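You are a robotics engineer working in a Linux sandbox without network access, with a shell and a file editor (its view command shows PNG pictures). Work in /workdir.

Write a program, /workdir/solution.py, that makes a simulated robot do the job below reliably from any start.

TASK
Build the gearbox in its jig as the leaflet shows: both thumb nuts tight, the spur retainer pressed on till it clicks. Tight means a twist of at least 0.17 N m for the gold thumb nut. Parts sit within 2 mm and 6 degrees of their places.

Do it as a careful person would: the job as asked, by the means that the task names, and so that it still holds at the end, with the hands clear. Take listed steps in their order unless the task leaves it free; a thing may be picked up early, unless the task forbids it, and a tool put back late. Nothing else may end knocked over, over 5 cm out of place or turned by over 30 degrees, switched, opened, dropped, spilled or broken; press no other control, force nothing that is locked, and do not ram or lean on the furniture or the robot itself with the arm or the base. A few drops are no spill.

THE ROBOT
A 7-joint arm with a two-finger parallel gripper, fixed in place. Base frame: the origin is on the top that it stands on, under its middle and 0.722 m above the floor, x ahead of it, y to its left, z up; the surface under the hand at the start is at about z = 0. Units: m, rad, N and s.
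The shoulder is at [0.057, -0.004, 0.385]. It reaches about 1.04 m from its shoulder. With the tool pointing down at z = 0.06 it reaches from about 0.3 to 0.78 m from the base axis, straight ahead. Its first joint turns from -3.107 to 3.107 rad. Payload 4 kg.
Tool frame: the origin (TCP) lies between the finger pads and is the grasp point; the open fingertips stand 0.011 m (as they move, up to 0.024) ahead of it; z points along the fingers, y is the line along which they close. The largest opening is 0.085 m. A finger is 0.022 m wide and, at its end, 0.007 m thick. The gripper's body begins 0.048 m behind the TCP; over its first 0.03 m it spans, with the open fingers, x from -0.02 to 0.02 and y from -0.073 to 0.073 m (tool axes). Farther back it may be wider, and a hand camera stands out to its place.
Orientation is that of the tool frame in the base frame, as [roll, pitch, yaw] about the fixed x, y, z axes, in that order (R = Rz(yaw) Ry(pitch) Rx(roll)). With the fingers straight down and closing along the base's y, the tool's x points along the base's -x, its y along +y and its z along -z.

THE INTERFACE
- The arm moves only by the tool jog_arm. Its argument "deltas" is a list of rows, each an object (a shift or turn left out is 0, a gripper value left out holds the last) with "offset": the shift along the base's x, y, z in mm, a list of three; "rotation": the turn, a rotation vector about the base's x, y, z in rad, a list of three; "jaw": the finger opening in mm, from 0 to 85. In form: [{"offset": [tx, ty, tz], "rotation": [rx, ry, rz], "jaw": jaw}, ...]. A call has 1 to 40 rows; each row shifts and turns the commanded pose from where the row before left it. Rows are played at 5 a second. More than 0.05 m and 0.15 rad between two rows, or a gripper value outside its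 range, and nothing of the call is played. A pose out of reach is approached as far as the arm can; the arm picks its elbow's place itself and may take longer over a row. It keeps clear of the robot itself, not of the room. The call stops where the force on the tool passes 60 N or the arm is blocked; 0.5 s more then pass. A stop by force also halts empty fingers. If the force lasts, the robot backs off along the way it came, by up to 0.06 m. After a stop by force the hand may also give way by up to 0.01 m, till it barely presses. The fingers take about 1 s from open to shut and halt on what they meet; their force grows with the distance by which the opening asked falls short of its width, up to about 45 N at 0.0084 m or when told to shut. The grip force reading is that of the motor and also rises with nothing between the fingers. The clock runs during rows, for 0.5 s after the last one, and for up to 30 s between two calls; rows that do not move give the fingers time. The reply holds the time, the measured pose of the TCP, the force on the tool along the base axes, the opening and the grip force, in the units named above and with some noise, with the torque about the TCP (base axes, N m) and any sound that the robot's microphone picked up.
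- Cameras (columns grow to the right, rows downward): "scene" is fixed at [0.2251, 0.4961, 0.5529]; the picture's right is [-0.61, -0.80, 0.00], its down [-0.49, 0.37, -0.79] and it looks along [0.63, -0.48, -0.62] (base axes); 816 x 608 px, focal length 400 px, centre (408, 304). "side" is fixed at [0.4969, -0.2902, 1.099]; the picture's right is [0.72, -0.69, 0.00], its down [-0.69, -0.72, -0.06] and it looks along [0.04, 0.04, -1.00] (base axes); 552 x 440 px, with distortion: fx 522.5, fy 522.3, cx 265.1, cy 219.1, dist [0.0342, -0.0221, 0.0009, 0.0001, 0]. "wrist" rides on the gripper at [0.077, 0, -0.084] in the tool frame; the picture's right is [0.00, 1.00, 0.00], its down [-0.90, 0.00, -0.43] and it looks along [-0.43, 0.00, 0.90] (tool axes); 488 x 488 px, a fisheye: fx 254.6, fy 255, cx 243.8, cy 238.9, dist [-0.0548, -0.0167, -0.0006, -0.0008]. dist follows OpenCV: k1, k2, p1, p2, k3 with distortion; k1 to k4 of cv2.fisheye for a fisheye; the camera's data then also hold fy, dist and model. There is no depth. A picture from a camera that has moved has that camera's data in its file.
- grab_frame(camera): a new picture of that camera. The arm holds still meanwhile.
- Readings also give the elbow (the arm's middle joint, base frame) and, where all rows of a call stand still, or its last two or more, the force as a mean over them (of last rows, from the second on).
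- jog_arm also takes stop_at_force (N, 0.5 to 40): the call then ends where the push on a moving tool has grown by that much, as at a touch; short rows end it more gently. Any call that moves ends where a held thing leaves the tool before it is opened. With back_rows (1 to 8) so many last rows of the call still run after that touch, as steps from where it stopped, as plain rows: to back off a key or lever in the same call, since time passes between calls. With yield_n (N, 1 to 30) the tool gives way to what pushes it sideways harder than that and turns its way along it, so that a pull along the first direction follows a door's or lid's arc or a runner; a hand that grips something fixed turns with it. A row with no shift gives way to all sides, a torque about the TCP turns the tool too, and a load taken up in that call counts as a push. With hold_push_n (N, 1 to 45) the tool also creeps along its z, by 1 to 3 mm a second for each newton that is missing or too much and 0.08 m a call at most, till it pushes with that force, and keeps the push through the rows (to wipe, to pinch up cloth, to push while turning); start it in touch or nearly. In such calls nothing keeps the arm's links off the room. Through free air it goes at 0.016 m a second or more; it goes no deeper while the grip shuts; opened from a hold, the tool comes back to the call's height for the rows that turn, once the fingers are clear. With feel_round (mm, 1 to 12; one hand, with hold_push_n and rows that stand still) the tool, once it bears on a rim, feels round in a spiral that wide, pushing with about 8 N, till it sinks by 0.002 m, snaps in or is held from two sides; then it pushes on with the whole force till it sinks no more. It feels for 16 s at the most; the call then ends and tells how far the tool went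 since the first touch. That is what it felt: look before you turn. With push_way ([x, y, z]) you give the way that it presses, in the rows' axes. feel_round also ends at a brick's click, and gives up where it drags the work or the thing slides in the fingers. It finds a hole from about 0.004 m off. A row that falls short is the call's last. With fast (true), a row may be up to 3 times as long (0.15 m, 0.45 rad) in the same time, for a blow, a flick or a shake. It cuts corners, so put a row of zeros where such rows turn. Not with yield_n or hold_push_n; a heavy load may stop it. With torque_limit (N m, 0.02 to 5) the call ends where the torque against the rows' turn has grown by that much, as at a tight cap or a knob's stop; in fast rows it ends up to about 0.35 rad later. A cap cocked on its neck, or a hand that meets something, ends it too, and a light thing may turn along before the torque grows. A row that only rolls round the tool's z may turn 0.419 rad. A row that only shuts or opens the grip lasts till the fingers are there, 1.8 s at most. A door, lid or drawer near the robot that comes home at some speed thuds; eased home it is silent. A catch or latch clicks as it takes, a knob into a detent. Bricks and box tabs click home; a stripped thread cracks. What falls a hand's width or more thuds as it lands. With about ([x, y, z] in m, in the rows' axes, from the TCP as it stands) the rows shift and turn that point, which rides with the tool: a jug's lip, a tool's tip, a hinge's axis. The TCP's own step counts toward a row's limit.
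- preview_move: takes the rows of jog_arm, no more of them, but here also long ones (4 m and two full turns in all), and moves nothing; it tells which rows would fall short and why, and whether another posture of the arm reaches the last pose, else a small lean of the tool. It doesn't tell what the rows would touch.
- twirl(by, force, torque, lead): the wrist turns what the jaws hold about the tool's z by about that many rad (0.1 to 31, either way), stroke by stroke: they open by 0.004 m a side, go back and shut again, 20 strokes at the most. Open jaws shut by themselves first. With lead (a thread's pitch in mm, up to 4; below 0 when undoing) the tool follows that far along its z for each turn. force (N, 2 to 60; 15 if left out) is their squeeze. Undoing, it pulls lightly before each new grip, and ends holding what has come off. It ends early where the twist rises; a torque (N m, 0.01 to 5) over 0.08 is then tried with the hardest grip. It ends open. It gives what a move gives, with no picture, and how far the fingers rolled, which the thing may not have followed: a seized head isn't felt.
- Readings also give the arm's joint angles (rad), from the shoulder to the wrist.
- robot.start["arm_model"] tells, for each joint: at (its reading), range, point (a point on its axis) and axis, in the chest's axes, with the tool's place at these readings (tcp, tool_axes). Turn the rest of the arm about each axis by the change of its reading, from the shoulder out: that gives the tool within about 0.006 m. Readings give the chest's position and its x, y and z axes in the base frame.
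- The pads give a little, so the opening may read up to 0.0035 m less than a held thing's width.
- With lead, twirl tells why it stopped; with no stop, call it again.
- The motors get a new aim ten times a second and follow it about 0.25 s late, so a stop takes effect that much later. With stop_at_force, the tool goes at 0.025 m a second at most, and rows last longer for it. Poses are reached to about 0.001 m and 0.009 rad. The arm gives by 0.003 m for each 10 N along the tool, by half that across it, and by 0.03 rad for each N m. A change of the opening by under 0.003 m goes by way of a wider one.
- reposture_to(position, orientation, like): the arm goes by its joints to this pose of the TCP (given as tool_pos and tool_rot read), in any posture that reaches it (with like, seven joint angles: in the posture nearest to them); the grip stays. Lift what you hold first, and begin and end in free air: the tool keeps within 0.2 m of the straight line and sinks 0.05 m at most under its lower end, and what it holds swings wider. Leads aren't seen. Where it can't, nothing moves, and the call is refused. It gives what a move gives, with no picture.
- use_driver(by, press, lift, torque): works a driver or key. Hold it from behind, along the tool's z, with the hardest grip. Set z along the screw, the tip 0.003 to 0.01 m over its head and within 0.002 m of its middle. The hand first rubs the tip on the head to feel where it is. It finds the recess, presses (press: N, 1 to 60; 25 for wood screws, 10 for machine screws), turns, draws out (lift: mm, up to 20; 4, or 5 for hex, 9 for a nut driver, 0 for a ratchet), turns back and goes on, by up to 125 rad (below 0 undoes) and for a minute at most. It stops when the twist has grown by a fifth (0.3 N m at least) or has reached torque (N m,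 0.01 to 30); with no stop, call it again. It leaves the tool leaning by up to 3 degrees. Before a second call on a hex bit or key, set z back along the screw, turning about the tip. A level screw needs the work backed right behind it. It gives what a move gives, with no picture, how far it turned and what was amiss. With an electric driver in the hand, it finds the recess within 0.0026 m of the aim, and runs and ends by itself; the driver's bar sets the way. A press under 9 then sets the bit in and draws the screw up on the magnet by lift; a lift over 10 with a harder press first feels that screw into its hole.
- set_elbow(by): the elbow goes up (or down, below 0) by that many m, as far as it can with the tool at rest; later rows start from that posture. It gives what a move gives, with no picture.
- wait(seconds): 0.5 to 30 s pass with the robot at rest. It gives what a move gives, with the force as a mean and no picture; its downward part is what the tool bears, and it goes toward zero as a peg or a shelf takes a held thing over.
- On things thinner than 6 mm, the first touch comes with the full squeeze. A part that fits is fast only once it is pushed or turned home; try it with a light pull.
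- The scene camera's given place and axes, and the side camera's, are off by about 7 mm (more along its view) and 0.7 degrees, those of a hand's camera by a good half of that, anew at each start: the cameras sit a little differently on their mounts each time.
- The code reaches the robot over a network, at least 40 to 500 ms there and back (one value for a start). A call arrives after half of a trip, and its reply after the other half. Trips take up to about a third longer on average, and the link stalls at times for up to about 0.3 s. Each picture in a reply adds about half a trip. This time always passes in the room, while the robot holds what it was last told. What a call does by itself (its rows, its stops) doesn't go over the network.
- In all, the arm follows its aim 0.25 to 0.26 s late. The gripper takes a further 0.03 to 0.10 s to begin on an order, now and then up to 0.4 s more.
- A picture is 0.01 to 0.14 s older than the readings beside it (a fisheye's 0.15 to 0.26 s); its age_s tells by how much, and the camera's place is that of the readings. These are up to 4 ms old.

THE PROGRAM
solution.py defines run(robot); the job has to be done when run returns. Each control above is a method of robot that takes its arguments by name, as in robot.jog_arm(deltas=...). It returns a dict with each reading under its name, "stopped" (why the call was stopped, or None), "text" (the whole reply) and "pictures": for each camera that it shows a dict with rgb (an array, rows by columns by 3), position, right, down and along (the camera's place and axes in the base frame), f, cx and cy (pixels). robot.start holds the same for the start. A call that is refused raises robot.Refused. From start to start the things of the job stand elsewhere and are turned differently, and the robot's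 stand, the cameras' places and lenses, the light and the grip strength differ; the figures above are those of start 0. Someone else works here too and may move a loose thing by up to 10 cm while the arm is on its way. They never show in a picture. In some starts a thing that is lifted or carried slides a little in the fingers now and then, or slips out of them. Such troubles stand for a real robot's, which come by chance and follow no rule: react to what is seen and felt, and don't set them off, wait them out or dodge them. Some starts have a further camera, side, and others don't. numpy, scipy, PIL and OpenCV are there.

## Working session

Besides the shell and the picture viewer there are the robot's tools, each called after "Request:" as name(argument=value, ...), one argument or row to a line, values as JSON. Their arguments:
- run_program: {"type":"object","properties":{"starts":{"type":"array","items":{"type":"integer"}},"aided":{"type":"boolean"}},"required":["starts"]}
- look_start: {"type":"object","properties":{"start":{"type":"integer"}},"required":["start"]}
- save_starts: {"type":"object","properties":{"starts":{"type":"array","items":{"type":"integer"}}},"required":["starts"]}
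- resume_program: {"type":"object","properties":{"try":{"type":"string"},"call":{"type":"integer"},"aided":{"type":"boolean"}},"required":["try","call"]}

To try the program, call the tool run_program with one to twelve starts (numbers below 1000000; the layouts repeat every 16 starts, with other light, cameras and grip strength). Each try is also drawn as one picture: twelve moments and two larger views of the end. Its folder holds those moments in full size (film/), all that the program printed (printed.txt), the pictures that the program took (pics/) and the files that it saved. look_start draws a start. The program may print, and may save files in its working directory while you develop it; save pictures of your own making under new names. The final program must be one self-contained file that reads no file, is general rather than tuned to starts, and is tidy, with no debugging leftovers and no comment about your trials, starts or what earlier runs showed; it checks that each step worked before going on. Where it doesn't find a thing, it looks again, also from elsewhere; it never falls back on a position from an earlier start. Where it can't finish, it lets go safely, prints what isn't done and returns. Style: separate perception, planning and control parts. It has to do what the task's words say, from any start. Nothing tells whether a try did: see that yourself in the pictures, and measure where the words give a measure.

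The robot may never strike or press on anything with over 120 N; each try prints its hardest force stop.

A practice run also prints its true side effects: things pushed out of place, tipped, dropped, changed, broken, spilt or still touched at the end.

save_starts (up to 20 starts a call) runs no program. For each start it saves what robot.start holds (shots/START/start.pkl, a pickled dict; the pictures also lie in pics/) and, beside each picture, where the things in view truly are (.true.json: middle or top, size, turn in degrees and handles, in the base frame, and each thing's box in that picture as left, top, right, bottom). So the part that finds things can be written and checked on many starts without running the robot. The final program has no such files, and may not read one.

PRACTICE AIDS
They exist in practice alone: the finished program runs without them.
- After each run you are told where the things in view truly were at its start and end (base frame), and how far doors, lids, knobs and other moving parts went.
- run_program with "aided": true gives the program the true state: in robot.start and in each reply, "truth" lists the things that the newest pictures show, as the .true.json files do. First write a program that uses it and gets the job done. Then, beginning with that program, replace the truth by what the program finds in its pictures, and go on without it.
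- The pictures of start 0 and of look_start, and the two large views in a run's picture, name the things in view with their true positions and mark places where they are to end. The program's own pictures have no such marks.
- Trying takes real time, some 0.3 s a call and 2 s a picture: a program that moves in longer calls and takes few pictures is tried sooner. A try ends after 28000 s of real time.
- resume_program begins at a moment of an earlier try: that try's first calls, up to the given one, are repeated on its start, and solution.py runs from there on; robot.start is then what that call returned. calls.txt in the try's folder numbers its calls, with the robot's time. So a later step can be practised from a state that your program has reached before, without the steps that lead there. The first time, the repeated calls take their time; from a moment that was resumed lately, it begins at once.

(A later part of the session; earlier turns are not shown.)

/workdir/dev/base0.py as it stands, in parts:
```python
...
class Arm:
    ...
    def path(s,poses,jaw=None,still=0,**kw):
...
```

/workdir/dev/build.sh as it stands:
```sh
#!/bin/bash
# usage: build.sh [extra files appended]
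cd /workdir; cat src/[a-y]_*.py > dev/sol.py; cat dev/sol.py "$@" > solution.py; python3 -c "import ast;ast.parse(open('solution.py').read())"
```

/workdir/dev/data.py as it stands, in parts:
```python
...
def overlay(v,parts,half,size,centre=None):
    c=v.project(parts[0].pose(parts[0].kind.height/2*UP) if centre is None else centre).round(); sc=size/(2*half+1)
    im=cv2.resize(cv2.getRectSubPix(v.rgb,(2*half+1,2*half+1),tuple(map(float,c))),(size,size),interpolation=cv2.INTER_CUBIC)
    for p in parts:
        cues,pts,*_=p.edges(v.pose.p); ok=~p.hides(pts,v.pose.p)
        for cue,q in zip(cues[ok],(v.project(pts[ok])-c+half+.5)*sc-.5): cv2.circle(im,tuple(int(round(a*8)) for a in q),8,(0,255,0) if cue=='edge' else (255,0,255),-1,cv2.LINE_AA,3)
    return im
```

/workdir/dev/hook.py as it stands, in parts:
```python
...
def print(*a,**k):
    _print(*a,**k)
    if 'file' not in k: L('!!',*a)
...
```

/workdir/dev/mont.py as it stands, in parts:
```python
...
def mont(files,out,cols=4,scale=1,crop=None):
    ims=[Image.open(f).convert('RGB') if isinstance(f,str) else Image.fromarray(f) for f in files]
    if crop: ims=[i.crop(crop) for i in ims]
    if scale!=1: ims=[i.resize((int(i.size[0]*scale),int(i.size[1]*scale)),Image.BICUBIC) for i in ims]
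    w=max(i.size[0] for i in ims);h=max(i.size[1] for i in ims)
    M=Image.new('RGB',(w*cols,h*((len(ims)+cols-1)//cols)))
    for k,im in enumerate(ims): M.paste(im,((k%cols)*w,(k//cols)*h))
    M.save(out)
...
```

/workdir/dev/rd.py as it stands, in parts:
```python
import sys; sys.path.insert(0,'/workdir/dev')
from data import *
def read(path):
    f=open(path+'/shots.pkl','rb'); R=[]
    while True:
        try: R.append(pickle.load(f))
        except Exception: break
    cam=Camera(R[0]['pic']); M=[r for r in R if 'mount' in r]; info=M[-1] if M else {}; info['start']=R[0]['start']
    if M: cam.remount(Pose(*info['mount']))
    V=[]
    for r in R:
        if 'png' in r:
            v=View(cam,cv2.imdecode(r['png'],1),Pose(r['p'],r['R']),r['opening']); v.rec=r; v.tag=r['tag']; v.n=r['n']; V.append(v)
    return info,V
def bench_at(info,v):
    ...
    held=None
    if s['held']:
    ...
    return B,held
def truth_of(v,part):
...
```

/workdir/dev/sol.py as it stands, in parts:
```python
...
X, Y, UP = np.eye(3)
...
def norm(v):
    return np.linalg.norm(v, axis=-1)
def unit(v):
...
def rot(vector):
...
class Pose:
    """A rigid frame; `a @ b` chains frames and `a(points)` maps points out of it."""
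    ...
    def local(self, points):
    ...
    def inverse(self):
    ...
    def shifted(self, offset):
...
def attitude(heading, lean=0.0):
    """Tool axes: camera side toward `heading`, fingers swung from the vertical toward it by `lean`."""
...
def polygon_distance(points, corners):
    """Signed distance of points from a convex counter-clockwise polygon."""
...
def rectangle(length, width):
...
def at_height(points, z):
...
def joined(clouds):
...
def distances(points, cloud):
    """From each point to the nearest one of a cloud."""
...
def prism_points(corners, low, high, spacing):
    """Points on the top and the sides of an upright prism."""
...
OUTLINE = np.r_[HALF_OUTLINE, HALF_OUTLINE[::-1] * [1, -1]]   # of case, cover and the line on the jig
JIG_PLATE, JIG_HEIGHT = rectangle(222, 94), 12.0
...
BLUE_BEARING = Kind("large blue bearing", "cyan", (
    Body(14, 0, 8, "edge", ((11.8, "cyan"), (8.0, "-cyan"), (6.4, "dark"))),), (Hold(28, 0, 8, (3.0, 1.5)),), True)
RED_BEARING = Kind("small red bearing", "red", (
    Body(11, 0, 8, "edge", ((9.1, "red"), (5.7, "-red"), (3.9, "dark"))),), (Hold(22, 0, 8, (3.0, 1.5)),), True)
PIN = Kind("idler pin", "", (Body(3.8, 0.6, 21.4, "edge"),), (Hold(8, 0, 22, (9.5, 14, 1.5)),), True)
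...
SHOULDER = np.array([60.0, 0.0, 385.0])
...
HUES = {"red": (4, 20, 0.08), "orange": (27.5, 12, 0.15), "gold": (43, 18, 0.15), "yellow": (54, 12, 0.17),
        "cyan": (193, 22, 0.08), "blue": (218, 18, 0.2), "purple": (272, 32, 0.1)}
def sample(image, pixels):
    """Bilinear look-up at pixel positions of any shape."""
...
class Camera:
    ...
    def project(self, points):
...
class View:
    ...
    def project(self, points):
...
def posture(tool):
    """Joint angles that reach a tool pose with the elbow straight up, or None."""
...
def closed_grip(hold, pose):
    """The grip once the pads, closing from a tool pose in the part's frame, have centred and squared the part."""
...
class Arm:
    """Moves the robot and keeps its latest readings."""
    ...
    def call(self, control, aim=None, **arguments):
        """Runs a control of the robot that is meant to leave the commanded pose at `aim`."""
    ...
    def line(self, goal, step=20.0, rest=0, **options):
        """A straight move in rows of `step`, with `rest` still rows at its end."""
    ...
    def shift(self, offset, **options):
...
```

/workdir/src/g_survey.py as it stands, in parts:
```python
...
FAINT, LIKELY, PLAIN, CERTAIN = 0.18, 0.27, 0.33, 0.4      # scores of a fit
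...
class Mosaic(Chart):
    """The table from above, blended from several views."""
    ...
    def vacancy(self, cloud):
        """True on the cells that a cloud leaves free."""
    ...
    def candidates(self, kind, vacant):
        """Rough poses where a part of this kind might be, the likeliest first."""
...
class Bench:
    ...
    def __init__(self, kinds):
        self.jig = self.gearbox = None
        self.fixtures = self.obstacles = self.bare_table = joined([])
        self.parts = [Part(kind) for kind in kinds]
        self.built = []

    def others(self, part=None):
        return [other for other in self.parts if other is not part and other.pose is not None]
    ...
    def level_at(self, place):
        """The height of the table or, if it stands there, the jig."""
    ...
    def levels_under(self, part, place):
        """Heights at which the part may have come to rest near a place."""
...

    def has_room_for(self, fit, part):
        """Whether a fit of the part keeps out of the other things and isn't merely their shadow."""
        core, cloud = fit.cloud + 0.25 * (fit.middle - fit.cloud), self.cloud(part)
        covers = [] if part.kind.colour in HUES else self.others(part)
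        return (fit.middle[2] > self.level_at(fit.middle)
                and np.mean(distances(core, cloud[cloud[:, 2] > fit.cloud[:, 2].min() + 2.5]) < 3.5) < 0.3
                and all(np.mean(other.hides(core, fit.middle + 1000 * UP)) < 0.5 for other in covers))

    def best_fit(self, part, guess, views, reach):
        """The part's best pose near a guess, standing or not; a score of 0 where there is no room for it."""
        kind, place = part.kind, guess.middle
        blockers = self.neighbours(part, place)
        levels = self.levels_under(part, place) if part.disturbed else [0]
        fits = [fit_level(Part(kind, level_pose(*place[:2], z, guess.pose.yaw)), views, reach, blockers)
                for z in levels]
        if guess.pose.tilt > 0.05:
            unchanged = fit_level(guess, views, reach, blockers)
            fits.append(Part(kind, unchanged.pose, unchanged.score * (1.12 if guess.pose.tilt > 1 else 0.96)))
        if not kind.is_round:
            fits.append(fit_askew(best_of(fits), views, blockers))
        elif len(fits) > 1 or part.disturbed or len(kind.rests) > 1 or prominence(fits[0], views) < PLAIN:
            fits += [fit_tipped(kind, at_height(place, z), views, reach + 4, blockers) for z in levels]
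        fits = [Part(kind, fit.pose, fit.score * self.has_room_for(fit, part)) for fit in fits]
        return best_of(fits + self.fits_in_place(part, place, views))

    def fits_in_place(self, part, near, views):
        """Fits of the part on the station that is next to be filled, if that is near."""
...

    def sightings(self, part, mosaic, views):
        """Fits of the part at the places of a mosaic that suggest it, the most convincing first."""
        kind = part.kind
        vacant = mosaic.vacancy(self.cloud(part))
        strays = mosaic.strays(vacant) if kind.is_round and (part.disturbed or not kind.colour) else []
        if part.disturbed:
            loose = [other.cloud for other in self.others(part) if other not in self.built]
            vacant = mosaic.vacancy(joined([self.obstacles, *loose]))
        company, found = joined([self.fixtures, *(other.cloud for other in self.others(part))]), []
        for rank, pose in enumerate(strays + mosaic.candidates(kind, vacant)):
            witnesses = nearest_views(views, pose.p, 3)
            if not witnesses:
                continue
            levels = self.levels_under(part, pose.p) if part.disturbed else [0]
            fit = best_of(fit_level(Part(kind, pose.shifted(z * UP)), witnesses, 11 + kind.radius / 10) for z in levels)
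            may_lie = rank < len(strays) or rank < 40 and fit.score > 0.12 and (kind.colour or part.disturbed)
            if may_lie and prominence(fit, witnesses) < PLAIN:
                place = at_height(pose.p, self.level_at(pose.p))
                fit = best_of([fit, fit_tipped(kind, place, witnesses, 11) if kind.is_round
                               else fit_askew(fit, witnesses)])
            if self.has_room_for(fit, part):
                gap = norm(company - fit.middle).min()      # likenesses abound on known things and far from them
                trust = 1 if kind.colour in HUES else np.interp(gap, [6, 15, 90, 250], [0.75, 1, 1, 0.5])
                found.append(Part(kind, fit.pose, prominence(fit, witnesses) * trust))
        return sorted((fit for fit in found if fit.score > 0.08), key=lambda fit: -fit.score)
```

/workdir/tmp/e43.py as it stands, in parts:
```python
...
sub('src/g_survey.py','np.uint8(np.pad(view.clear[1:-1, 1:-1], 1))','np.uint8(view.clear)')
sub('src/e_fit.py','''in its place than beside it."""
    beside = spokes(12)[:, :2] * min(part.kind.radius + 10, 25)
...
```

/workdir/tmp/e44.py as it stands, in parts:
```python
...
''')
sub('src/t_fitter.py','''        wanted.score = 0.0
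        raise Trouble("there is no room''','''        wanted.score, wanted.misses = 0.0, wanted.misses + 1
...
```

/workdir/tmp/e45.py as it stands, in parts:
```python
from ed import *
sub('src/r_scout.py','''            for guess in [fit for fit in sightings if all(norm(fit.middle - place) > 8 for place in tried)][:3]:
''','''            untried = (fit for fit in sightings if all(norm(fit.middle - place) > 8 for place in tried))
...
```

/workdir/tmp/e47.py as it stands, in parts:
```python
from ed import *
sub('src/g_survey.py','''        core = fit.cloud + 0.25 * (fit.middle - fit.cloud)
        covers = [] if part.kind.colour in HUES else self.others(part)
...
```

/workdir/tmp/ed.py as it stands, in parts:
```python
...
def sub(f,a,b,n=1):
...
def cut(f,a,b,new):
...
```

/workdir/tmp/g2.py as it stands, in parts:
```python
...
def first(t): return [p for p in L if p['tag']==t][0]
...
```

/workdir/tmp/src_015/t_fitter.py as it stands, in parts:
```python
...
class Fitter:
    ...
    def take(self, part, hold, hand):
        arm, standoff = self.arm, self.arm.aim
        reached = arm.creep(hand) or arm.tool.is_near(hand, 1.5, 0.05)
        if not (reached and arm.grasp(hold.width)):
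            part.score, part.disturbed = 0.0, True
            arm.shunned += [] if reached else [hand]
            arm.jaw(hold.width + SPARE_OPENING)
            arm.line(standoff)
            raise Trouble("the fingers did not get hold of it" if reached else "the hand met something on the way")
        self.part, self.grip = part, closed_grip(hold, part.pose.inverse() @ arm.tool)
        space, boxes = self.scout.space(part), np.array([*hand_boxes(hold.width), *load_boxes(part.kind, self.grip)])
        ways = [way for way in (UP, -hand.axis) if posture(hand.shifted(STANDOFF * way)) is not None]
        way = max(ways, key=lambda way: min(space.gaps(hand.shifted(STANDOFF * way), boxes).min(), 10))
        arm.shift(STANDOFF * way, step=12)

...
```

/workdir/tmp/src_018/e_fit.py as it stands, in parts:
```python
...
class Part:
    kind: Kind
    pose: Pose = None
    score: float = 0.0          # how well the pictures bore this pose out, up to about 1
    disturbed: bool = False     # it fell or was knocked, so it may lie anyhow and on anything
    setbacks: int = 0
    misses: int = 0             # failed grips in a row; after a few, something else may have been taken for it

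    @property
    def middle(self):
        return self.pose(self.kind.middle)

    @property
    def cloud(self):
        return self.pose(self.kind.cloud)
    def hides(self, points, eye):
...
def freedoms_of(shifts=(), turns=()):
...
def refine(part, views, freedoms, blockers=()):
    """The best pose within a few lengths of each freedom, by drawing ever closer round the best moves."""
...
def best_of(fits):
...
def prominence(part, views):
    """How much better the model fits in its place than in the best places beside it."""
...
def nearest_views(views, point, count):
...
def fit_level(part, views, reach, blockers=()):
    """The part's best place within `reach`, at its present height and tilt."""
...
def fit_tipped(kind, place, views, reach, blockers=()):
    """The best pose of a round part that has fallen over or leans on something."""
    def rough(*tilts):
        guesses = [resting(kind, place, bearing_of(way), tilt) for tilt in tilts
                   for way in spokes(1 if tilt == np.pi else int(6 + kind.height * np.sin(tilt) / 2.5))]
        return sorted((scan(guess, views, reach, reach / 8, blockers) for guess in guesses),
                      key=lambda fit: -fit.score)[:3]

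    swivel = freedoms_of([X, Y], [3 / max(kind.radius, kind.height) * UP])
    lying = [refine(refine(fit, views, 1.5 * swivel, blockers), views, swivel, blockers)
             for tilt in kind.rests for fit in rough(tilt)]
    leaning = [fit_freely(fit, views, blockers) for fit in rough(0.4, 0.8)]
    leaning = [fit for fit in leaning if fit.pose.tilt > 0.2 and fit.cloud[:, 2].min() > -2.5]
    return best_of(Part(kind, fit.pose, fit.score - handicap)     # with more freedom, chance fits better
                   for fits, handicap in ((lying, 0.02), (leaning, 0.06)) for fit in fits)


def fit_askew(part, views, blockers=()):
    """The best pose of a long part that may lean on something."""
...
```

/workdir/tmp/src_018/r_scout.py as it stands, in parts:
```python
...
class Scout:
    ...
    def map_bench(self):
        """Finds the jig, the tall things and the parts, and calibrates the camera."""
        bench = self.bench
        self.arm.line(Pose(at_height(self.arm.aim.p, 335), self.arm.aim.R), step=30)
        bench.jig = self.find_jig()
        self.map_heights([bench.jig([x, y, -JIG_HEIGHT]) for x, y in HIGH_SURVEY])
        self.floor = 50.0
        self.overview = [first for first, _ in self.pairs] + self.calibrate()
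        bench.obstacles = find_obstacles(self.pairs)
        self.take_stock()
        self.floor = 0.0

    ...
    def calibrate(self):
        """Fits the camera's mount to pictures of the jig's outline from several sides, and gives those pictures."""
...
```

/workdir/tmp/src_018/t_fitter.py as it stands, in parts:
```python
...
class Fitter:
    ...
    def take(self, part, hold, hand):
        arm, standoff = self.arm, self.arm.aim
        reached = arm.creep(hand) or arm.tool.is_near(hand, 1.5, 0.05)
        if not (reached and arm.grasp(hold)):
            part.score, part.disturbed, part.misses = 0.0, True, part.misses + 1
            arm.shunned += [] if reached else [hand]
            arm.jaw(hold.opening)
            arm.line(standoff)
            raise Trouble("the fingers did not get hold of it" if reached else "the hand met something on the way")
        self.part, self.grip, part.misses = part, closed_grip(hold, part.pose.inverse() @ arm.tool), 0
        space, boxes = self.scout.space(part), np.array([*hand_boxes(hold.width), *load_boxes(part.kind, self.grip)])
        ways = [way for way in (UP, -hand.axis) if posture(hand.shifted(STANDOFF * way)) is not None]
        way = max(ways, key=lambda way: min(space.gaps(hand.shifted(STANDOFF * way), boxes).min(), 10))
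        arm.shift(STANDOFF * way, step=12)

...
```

View /workdir/tmp/a.png

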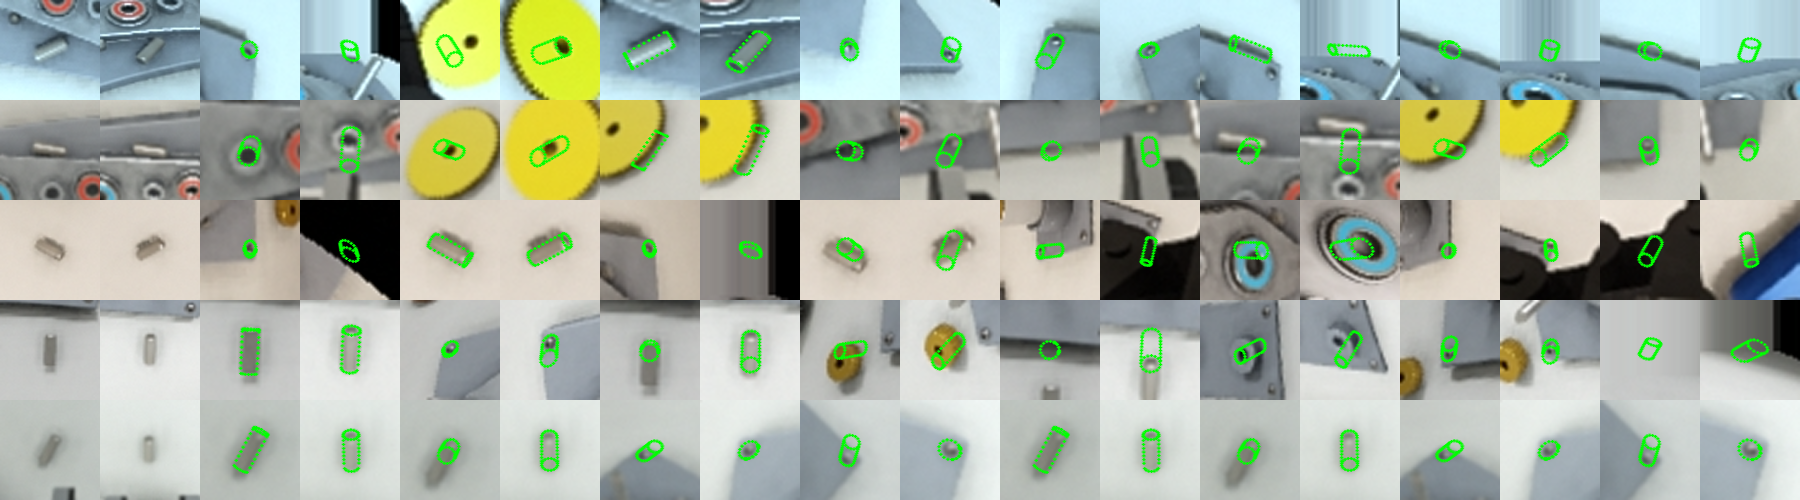

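```bash
cd /workdir/tmp; cat > e48.py <<'EOF'
from ed import *
sub('src/e_fit.py','''    """The best pose of a round part that has fallen over or leans on something."""''','''    """The best poses of a round part that has fallen over or leans on something."""''')
sub('src/e_fit.py','''    return best_of(Part(kind, fit.pose, fit.score - handicap)     # with more freedom, chance fits better
                   for fits, handicap in ((lying, 0.02), (leaning, 0.06)) for fit in fits)
''','''    return [Part(kind, fit.pose, fit.score - handicap)      # with more freedom, chance fits better
            for fits, handicap in ((lying, 0.02), (leaning, 0.06)) for fit in fits]
''')
sub('src/e_fit.py','''    setbacks: int = 0
''','''    handled: bool = False       # it has left the place where it stood at first
    setbacks: int = 0
''')
cut('src/g_survey.py','    def has_room_for(self','    def best_fit(','''    def allows(self, fit, part):
        """Whether a fit of the part keeps out of the other things, isn't merely their shadow and wouldn't topple."""
        core, cloud = fit.cloud + 0.25 * (fit.middle - fit.cloud), self.cloud(part)
        beside = cloud[(cloud[:, 2] > fit.cloud[:, 2].min() + 2.5) & (norm(cloud - fit.middle) < 100)]
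        covers = [] if part.kind.colour in HUES else self.others(part)
        at_rest = any(abs(fit.pose.tilt - tilt) < 0.1 for tilt in (0, *part.kind.rests))
        return (fit.middle[2] > self.level_at(fit.middle) and np.mean(distances(core, beside) < 3.5) < 0.3
                and (at_rest or distances(fit.cloud, beside).min() < 5)
                and all(np.mean(other.hides(core, fit.middle + 1000 * UP)) < 0.5 for other in covers))

    def likeliest(self, fits, part):
        """The best fit that the other things allow; if there is none, one with a score of 0."""
        ranked = sorted(fits, key=lambda fit: -fit.score)
        return next((fit for fit in ranked if self.allows(fit, part)), Part(part.kind, ranked[0].pose))

''')
sub('src/g_survey.py','''        """The part's best pose near a guess, standing or not; a score of 0 where there is no room for it."""''','''        """The part's best pose near a guess, standing or not."""''')
sub('src/g_survey.py','''            fits += [fit_tipped(kind, at_height(place, z), views, reach + 4, blockers) for z in levels]
        fits = [Part(kind, fit.pose, fit.score * self.has_room_for(fit, part)) for fit in fits]
        return best_of(fits + self.fits_in_place(part, place, views))
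''','''            fits += [fit for z in levels for fit in fit_tipped(kind, at_height(place, z), views, reach + 4, blockers)]
        return best_of([self.likeliest(fits, part), *self.fits_in_place(part, place, views)])
''')
cut('src/g_survey.py','    def sightings(self',None,'''    def leads(self, part, mosaic):
        """Rough poses for the part: where it may lie anyhow, and where its looks alone suggest it."""
        kind, vacant = part.kind, mosaic.vacancy(self.cloud(part))
        strays = mosaic.strays(vacant) if kind.is_round and (part.disturbed or not kind.colour) else []
        if part.disturbed:
            loose = [other.cloud for other in self.others(part) if other not in self.built]
            vacant = mosaic.vacancy(joined([self.obstacles, *loose]))
            if kind is PIN:     # grey on grey
                places = prism_points(rectangle(200, 76), -JIG_HEIGHT - 1, -JIG_HEIGHT, 20)
                strays += map(Pose, self.jig(places[polygon_distance(places, OUTLINE) > -7]))
        return strays, mosaic.candidates(kind, vacant)

    def credit(self, fit, part, views):
        """A fit's prominence, less where likenesses abound: on known things, far from them, or there all along."""
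        credit = prominence(fit, views)
        if part.kind.colour in HUES:
            return credit
        if part.handled and (earlier := nearest_views(self.first_views, fit.middle, 3)):
            credit -= max(prominence(refine(fit, earlier, 0.7 * freedoms_of([X, Y])), earlier), 0)
        gap = norm(joined([self.fixtures, *(other.cloud for other in self.others(part))]) - fit.middle).min()
        return credit * np.interp(gap, [6, 15, 90, 250], [0.75, 1, 1, 0.5])

    def sightings(self, part, mosaic, views):
        """Fits of the part at the places of a mosaic that suggest it, the most convincing first."""
        kind, (strays, candidates), found = part.kind, self.leads(part, mosaic), []
        for rank, pose in enumerate(strays + candidates):
            witnesses = nearest_views(views, pose.p, 3)
            if not witnesses:
                continue
            levels = self.levels_under(part, pose.p) if part.disturbed else [0]
            fits = [fit_level(Part(kind, pose.shifted(z * UP)), witnesses, 11 + kind.radius / 10) for z in levels]
            fit, place = best_of(fits), at_height(pose.p, self.level_at(pose.p))
            may_lie = rank < len(strays) or rank < 40 and fit.score > 0.12 and (kind.colour or part.disturbed)
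            if may_lie and prominence(fit, witnesses) < PLAIN:
                fits += fit_tipped(kind, place, witnesses, 11) if kind.is_round else [fit_askew(fit, witnesses)]
            if (fit := self.likeliest(fits, part)).score:
                found.append(Part(kind, fit.pose, self.credit(fit, part, witnesses)))
        return sorted((fit for fit in found if fit.score > 0.08), key=lambda fit: -fit.score)


''')
sub('src/g_survey.py','''rank < len(strays) or rank < 40 and fit.score''','''rank < 0 or rank < 32 and fit.score''')
sub('src/g_survey.py','''enumerate(strays + candidates):''','''enumerate(strays + candidates, -len(strays)):''')
sub('src/g_survey.py','''        self.built = []
''','''        self.built = []
        self.first_views = []           # from before anything was touched
''')
sub('src/r_scout.py','''        self.overview = [first for first, _ in self.pairs] + self.calibrate()''','''        bench.first_views = self.overview = [first for first, _ in self.pairs] + self.calibrate()''')
sub('src/t_fitter.py','''        self.part, self.grip, part.misses = part, closed_grip(hold, part.pose.inverse() @ arm.tool), 0
''','''        self.part, self.grip = part, closed_grip(hold, part.pose.inverse() @ arm.tool)
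        part.handled, part.misses = True, 0
''')
EOF
python3 e48.py; cd ..; dev/build.sh dev/hook.py; cat > tmp/t73.py <<'EOF'
import sys; sys.path.insert(0,'/workdir/dev')
from rd import *
cv2.setNumThreads(1); ims=[]
for r,kind,ns in (('018_start66',RED_BEARING,(46,47)),('018_start73',BLUE_BEARING,(43,44)),('018_start76',PIN,(70,71)),('018_start79',PIN,(49,50)),('018_start79',PIN,'low'),('016_start42',PIN,(68,69)),('016_start33',PIN,(44,45)),('016_start47',PIN,(57,58))):
    info,V=read('/workdir/runs/'+r); W=[V[n] for n in ns] if ns!='low' else [v for v in V if v.tag.startswith('renew')][:12]
    B,_=bench_at(info,W[-1]); B.gearbox=B.jig; part=[p for p in B.parts if p.kind is kind and p.pose is None][0]; part.handled=True
    T=[np.array(t['centre'])*1000 for w in W for t in w.rec['truth'] if t['name']==kind.name]
    c=[c for c in T if all(norm(c-o.middle)>6 for o in B.others(part) if o.kind is kind)][0]
    B.first_views=[v for v in V if v.tag.startswith('map_heights<map_bench')][::2]+[v for v in V if v.tag.startswith('calibrate')]
    t0=time.time(); F=B.sightings(part,Mosaic(W,B.obstacles,c+[30,30,0],240 if ns!='low' else 540),W); print(r,c,B.jig.local(c),'%.1fs'%(time.time()-t0))
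    F=[f for i,f in enumerate(F) if all(norm(f.middle-g.middle)>8 for g in F[:i])]
    ims+=[overlay(v,[],30,100,c) for v in nearest_views(W,c,2)]
    for i in range(6):
        if i>=len(F): ims+=[ims[-1]*0]*2; continue
        f=F[i]; print('   ',f.middle,'%.2f t%.0f'%(f.score,np.degrees(f.pose.tilt)), '*'*int(norm(f.middle-c)<11))
        ims+=[overlay(v,[f],20,100) for v in (nearest_views(W,f.middle,2)+W)[:2]]
mont(ims,'tmp/a.png',14)
EOF
python3 tmp/t73.py
```

```text
018_start66 [ 512. -276.   16.] [-83.68 -28.08   4.  ] 5.4s
    [ 511.57 -275.95   16.  ] 0.56 t0 *
    [ 311.9  -391.36   12.  ] 0.37 t0 
    [ 305.35 -200.62   12.  ] 0.20 t0 
    [ 432.64 -369.11   18.  ] 0.12 t0 
    [ 712.26 -294.57    4.  ] 0.11 t0 
    [ 614.25 -450.48   16.  ] 0.10 t0 
018_start73 [260. 256.  21.] [  2.8  -35.05   9.  ] 6.2s
    [259.26 256.68  16.  ] 0.35 t0 *
    [167.4  195.89  12.  ] 0.34 t0 
    [350.14 462.19  12.  ] 0.17 t0 
    [142.45 415.32  14.  ] 0.12 t90 
    [347.11 165.49  14.  ] 0.11 t90 
    [196.22 371.24  18.  ] 0.09 t0 
018_start76 [ 161. -508.   16.] [-32.97 -33.96   4.  ] 39.4s
    [ 189.82 -530.1    40.  ] 0.22 t0 
    [  40.87 -594.3    19.  ] 0.21 t0 
    [ 161.17 -507.47   15.8 ] 0.19 t90 *
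    [  75.49 -462.46   23.  ] 0.16 t0 
    [ 233.79 -433.46   19.02] 0.14 t31 
    [ 187.4  -606.67   74.  ] 0.12 t0 
018_start79 [ 530. -154.   16.] [ -7.34 -29.03   4.  ] 38.9s
    [ 545.01 -136.92   40.  ] 0.40 t0 
    [ 509.77 -345.89    3.8 ] 0.25 t90 
    [ 763.06 -138.36   16.  ] 0.20 t0 
    [ 486.2  -318.41    3.8 ] 0.19 t90 
    [380.29 -98.87  23.  ] 0.19 t0 
    [ 521.74 -124.87   40.  ] 0.18 t0 
018_start79 [ 530. -154.   16.] [ -7.34 -29.03   4.  ] 54.5s
    [521.28 -82.95  32.  ] 0.21 t0 
    [ 504.01 -337.35   11.  ] 0.19 t0 
    [ 531.7  -153.41   15.8 ] 0.17 t90 *
    [ 744.68 -144.4    23.  ] 0.17 t0 
    [ 785.27 -186.08   23.  ] 0.14 t0 
    [ 665.04 -178.38   23.  ] 0.14 t0 
016_start42 [592.  93.   4.] [-225.37   57.3    -8.  ] 34.1s
    [591.52  93.23   3.8 ] 0.27 t90 *
    [403.85 -20.77  40.  ] 0.24 t0 
    [379.93 -45.06  40.  ] 0.16 t0 
    [749.52 270.17  11.  ] 0.16 t0 
    [479.45 270.61  11.  ] 0.16 t0 
    [398.08 270.87  10.12] 0.15 t51 
016_start33 [129. 517.   4.] [-84.34  79.01  -8.  ] 38.9s
    [128.58 517.46   3.8 ] 0.35 t90 *
    [223.12 488.29  40.  ] 0.19 t0 
    [231.8  514.11  40.  ] 0.19 t0 
    [259.43 536.11  40.  ] 0.16 t0 
    [139.46 476.94  23.  ] 0.14 t0 
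    [193.22 418.35  23.  ] 0.12 t0 
016_start47 [621.  28.   4.] [-71.48 164.    -8.  ] 37.9s
    [620.68  26.99   3.8 ] 0.29 t90 *
    [616.82  21.66  11.  ] 0.24 t0 *
    [ 553.96 -124.27   40.  ] 0.18 t0 
    [ 535.24 -106.97   40.  ] 0.16 t0 
    [458.28 -87.62  23.  ] 0.10 t0 
    [ 597.83 -135.2    19.88] 0.09 t79 
```

View /workdir/tmp/a.png

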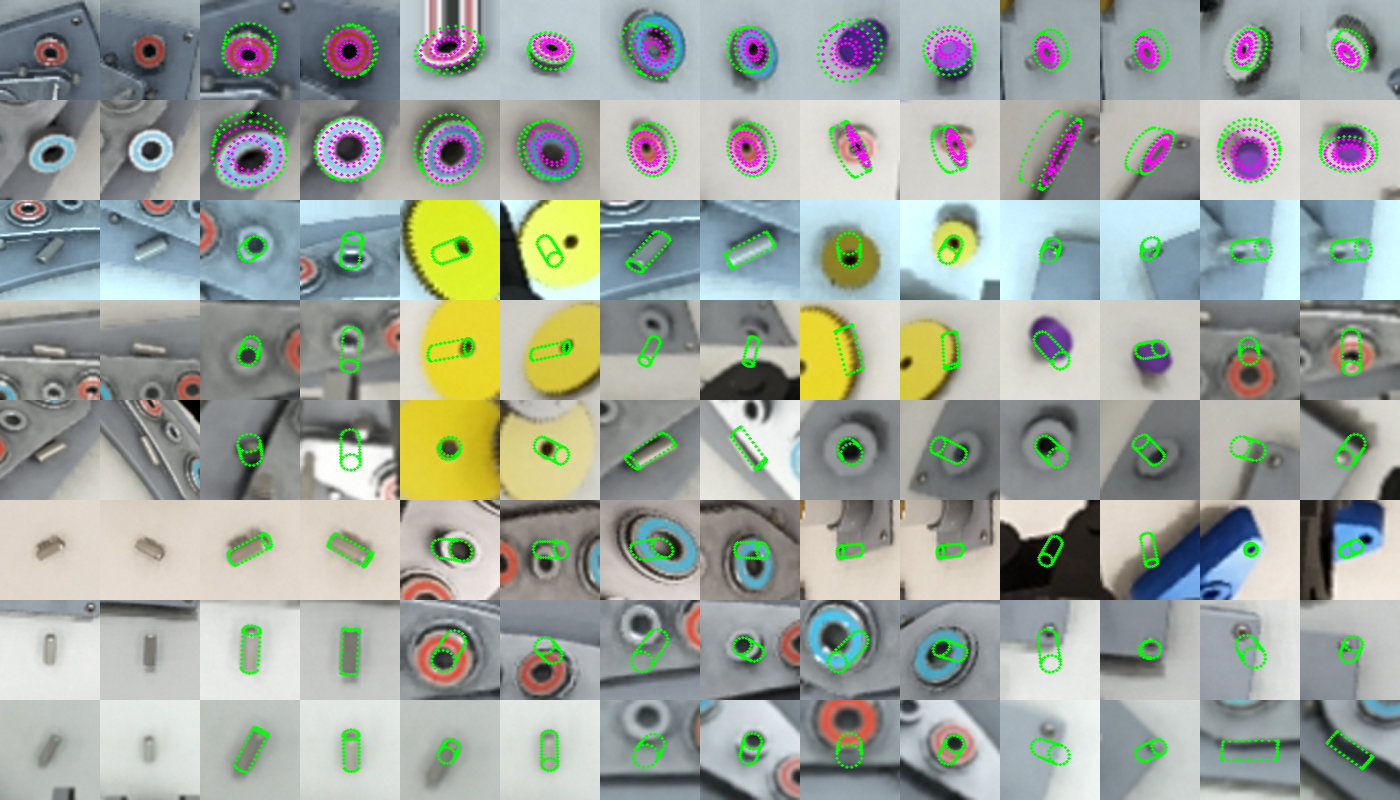

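```bash
cd /workdir/tmp; cat > e49.py <<'EOF'
from ed import *
cut('src/g_survey.py','    def allows(self','    def likeliest(','''    def allows(self, fit, part):
        """Whether a fit of the part keeps out of the other things, isn't merely their likeness and wouldn't topple."""
        kind, points, cloud, level = part.kind, fit.cloud, self.cloud(part), self.level_at(fit.middle)
        core, foot = points + 0.25 * (fit.middle - points), points[:, 2].min()
        beside = cloud[(cloud[:, 2] > foot + 2.5) & (norm(cloud - fit.middle) < 100)]
        alike = [other for other in self.others(part) if other.kind is kind or kind.colour not in HUES]
        if fit.pose.tilt < 0.1:
            steady = foot < level + 2 or kind.height < 1.7 * kind.radius
        else:
            steady = any(abs(fit.pose.tilt - tilt) < 0.1 for tilt in kind.rests) or distances(points, beside).min() < 5
        return (steady and fit.middle[2] > level and np.mean(distances(core, beside) < 3.5) < 0.3
                and all(np.mean(other.hides(core - 8 * UP * (other not in self.built), fit.middle + 1000 * UP)) < 0.5
                        for other in alike))

''')
EOF
python3 e49.py; cd ..; dev/build.sh dev/hook.py; python3 tmp/t73.py
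```

```text
018_start66 [ 512. -276.   16.] [-83.68 -28.08   4.  ] 5.3s
    [ 511.57 -275.95   16.  ] 0.56 t0 *
    [ 305.35 -200.62   12.  ] 0.20 t0 
    [ 432.64 -369.11   18.  ] 0.12 t0 
    [ 712.26 -294.57    4.  ] 0.11 t0 
    [ 614.25 -450.48   16.  ] 0.10 t0 
018_start73 [260. 256.  21.] [  2.8  -35.05   9.  ] 5.9s
    [259.26 256.68  16.  ] 0.35 t0 *
    [350.14 462.19  12.  ] 0.17 t0 
    [142.45 415.32  14.  ] 0.12 t90 
    [347.11 165.49  14.  ] 0.11 t90 
    [196.22 371.24  18.  ] 0.09 t0 
    [386.35 514.87   8.87] 0.08 t30 
018_start76 [ 161. -508.   16.] [-32.97 -33.96   4.  ] 36.4s
    [ 161.17 -507.47   15.8 ] 0.19 t90 *
    [ 233.79 -433.46   19.02] 0.14 t31 
    [ 164.5  -511.84   23.  ] 0.10 t0 *
    [ 149.56 -434.74   18.45] 0.08 t29 
018_start79 [ 530. -154.   16.] [ -7.34 -29.03   4.  ] 34.9s
    [ 509.77 -345.89    3.8 ] 0.25 t90 
    [ 486.2  -318.41    3.8 ] 0.19 t90 
    [ 503.78 -308.34    3.8 ] 0.16 t90 
    [ 529.5  -153.36   22.16] 0.16 t47 *
    [ 505.11 -338.67   11.  ] 0.12 t0 
    [549.5  -61.4   10.83] 0.11 t25 
018_start79 [ 530. -154.   16.] [ -7.34 -29.03   4.  ] 53.8s
    [ 504.01 -337.35   11.  ] 0.19 t0 
    [ 531.7  -153.41   15.8 ] 0.17 t90 *
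    [ 658.22 -175.87   15.8 ] 0.11 t90 
    [ 840.23 -276.92   11.  ] 0.09 t0 
016_start42 [592.  93.   4.] [-225.37   57.3    -8.  ] 33.5s
    [591.52  93.23   3.8 ] 0.27 t90 *
    [749.52 270.17  11.  ] 0.16 t0 
    [479.45 270.61  11.  ] 0.16 t0 
    [398.08 270.87  10.12] 0.15 t51 
    [744.35 227.84  11.  ] 0.14 t0 
    [768.35 272.25   9.15] 0.11 t54 
016_start33 [129. 517.   4.] [-84.34  79.01  -8.  ] 38.7s
    [128.58 517.46   3.8 ] 0.35 t90 *
    [139.46 476.94  23.  ] 0.14 t0 
    [193.22 418.35  23.  ] 0.12 t0 
    [265.35 297.19  11.  ] 0.11 t0 
    [200.2  416.07  19.42] 0.09 t12 
016_start47 [621.  28.   4.] [-71.48 164.    -8.  ] 36.9s
    [620.68  26.99   3.8 ] 0.29 t90 *
    [616.82  21.66  11.  ] 0.24 t0 *
    [458.28 -87.62  23.  ] 0.10 t0 
    [ 597.83 -135.2    19.88] 0.09 t79 
```

View /workdir/tmp/a.png

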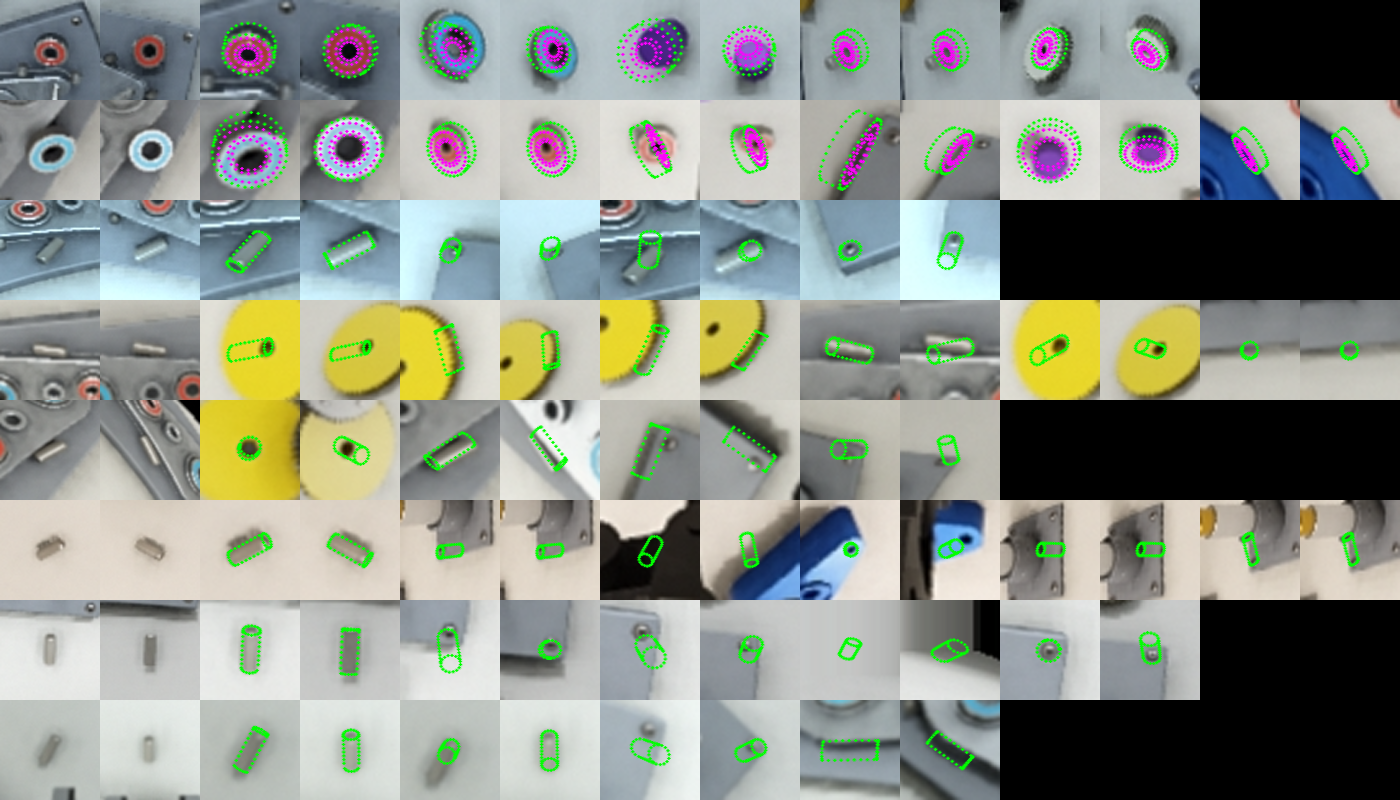

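```bash
cd /workdir; cat > tmp/t74.py <<'EOF'
import sys; sys.path.insert(0,'/workdir/dev')
from rd import *
ims=[]
for r in sorted(glob.glob('runs/018_start*')):
    info,V=read(r); jig=Pose(*info['jig']); o=jig.local(info['ob']); s=jig.local(SHOULDER)
    first=[v for v in V if v.tag.startswith('map_heights<map_bench')][::2]
    xs,ys=np.meshgrid(np.arange(-1100,1100,5.),np.arange(700,-800,-5.)); P=jig(np.dstack([xs,ys,0*xs-12]))
    tot=0;w=1e-9
    for v in first:
        px=v.project(P); ww=sample(v.clear,px)*(300/norm(P-v.pose.p))**4; tot=tot+sample(v.rgb.astype(np.float32),px)*ww[...,None]; w=w+ww
    im=np.uint8(tot/w[...,None]).copy()
    for p in o[::3]: cv2.circle(im,(int((p[0]+1100)/5),int((700-p[1])/5)),0,(255,0,0))
    cv2.circle(im,(int((s[0]+1100)/5),int((700-s[1])/5)),20,(0,255,0)); cv2.line(im,(0,58),(440,58),(0,0,255)); cv2.putText(im,r[-2:],(5,20),0,.7,(255,255,0),2)
    ims.append(im); print(r,s,o[:,1].max())
mont(ims,'tmp/a.png',4)
EOF
python3 tmp/t74.py
```

```text
runs/018_start65 [-497.64 -239.17  373.  ] 387.83928677077216
runs/018_start66 [-598.29 -153.2   373.  ] 379.4039370448547
runs/018_start67 [-540.98 -184.85  373.  ] 370.6052462135339
runs/018_start68 [-398.3  -252.56  373.  ] 382.68504062448767
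runs/018_start69 [-548.29 -252.9   373.  ] 376.8283491481251
runs/018_start70 [-490.93 -134.79  373.  ] 359.7266300200063
runs/018_start72 [-380.39 -196.01  373.  ] 362.90581256797844
runs/018_start73 [ 257.69 -236.47  373.  ] 376.42460686512624
runs/018_start74 [ 215.56 -253.61  373.  ] 393.7207766979059
runs/018_start76 [-541.   -134.83  373.  ] 380.3980590349403
runs/018_start77 [ 258.58 -235.59  373.  ] 369.09987307074283
runs/018_start79 [-448.67 -252.3   373.  ] 380.80688529103617
```

View /workdir/tmp/a.png

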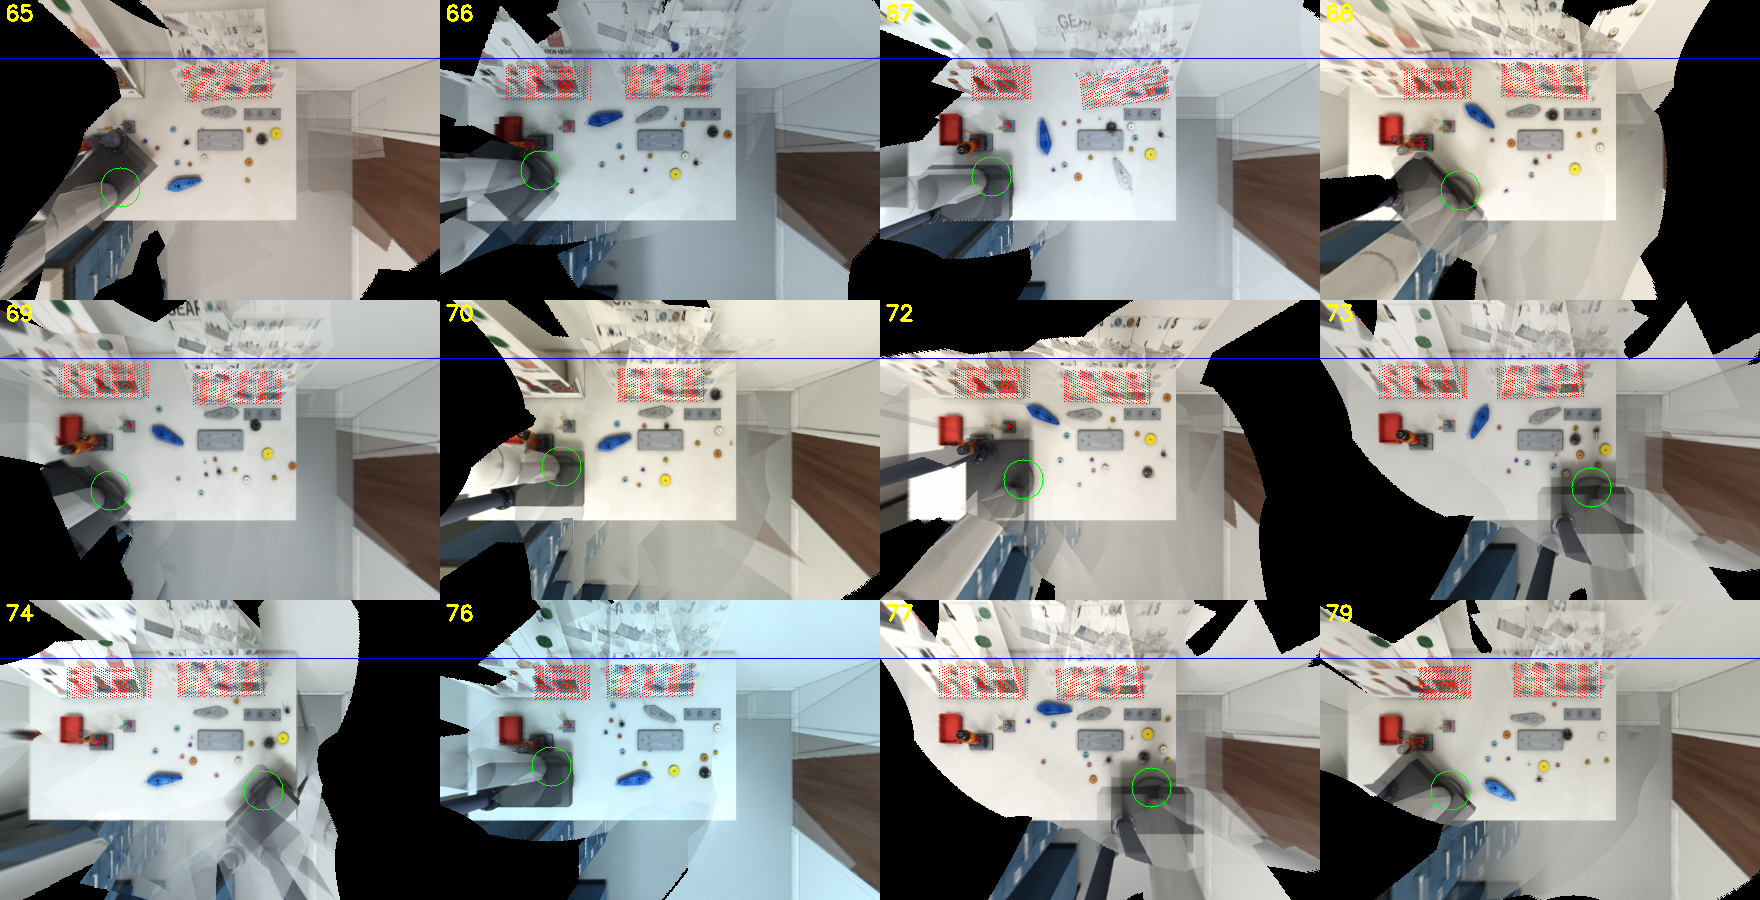

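```bash
cd /workdir; sed -n 272,292p runs/018_start73/calls.txt | cut -c1-260; cat > tmp/exp_ref.py <<'EOF'

def run(robot):
    arm=Arm(robot); np.set_printoptions(precision=2,suppress=True)
    def go(name,goal,like=True):
        k=dict(position=(goal.p/1000).tolist(),orientation=Rotation.from_matrix(goal.R).as_euler('xyz').tolist())
        if like: k['like']=posture(goal).tolist()
        try: arm.call('reposture_to',goal,**k); print(name,'OK',arm.joints,arm.tool.p); return True
        except Trouble as e: print(name,e,posture(goal)); return False
    print(arm.joints,arm.tool.p,np.degrees(np.pi-arm.tool.tilt),arm.opening,posture(arm.tool))
    home=arm.tool
    far=Pose([419,238,280],attitude(0.6))
    if go('far',far): return
    go('same',home); go('up10',home.shifted(10*UP))
    arm.shift(30*UP); print(arm.joints)
    if go('far after lift',far): return
    arm.shift(60*unit(at_height(arm.tool.p-SHOULDER,0))); print(arm.joints)
    if go('far after out',far): return
    arm.line(Pose(arm.tool.p,rot(np.cross(arm.tool.axis,-UP))@arm.tool.R)); print(arm.joints)
    if go('far after righting',far): return
    go('far nolike',far,False)
EOF
dev/build.sh tmp/exp_ref.py
```

```text
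272 491.4 s jog_arm
273 492.4 s jog_arm
274 493.4 s jog_arm
275 494.4 s jog_arm
276 495.4 s jog_arm
277 496.4 s jog_arm
278 497.8 s jog_arm
279 499.1 s jog_arm
280 505.7 s jog_arm
281 506.9 s jog_arm
282 508.3 s jog_arm
283 512.9 s reposture_to
284 514.0 s wait
285 514.1 s grab_frame
286 518.2 s reposture_to
287 519.2 s wait
288 519.4 s grab_frame
289 528.4 s reposture_to
290 529.5 s wait
291 529.6 s grab_frame
292 532.1 s jog_arm
```

Request:
resume_program(
  try="018_start73",
  call=279,
  aided=true,
)

```text
start 73: the program crashed; ended at 499 s after 0 calls; force stops 0; side effects: gb large bearing is still touched; picture: runs/019_start73/film.png
truly, at the start (base frame, m): gearbox case middle [0.419, 0.238, 0.026], turned 112.0 degrees; small red bearing middle [0.357, 0.465, 0.004], turned -78.0 degrees; large blue bearing middle [0.163, 0.197, 0.004], turned 128.0 degrees; small red bearing middle [0.138, 0.417, 0.004], turned 151.0 degrees; large blue bearing middle [0.18, 0.324, 0.004], turned 105.0 degrees; idler pin middle [0.221, 0.181, 0.011], turned 67.0 degrees; top shaft middle [0.329, -0.019, 0.008], turned 93.0 degrees; differential gear middle [0.299, 0.087, 0.021], turned -3.0 degrees; idler gear middle [0.133, 0.13, 0.006], turned 138.0 degrees; gearbox cover middle [0.381, 0.561, 0.016], turned -27.0 degrees; slipper plate middle [0.225, 0.061, 0.004], turned 40.0 degrees; yellow spur gear middle [0.251, -0.065, 0.004], turned 16.0 degrees; gold thumb nut middle [0.354, 0.085, 0.006], turned -124.0 degrees; gold thumb nut middle [0.176, -0.028, 0.006], turned -144.0 degrees; spur retainer middle [0.192, 0.379, 0.007], turned -108.0 degrees; gearbox leaflet middle [0.609, 0.259, 0.133], turned -88.0 degrees
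truly, at the end (base frame, m): gearbox case middle [0.295, 0.259, 0.038], turned -90.0 degrees; small red bearing middle [0.357, 0.465, 0.004], turned -78.0 degrees; large blue bearing middle [0.163, 0.197, 0.004], turned 128.0 degrees; small red bearing middle [0.138, 0.417, 0.004], turned 151.0 degrees; large blue bearing middle [0.259, 0.258, 0.067], turned 95.0 degrees; idler pin middle [0.221, 0.181, 0.011], turned 67.0 degrees; top shaft middle [0.329, -0.019, 0.008], turned 93.0 degrees; differential gear middle [0.299, 0.087, 0.021], turned -3.0 degrees; idler gear middle [0.133, 0.13, 0.006], turned 138.0 degrees; gearbox cover middle [0.381, 0.561, 0.016], turned -27.0 degrees; slipper plate middle [0.225, 0.061, 0.004], turned 40.0 degrees; yellow spur gear middle [0.251, -0.065, 0.004], turned 16.0 degrees; gold thumb nut middle [0.354, 0.085, 0.006], turned -124.0 degrees; gold thumb nut middle [0.176, -0.028, 0.006], turned -144.0 degrees; spur retainer middle [0.192, 0.379, 0.007], turned -108.0 degrees; gearbox leaflet middle [0.609, 0.259, 0.133], turned -88.0 degrees
Traceback (most recent call last):
  File "solution.py", line 2119, in run
    arm=Arm(robot); np.set_printoptions(precision=2,suppress=True)
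  File "solution.py", line 1541, in __init__
    self.camera = Camera(robot.start["pictures"]["wrist"])
                         ~~~~~~~~~~~~~~~~~~~~~~~^^^^^^^^^
KeyError: 'wrist'
```

```bash
cd /workdir; sed -i 's/    arm=Arm(robot); np.set/    robot.start["pictures"]=robot.grab_frame(camera="wrist")["pictures"]; arm=Arm(robot); np.set/' tmp/exp_ref.py; dev/build.sh tmp/exp_ref.py
```

```text
(no output)
```

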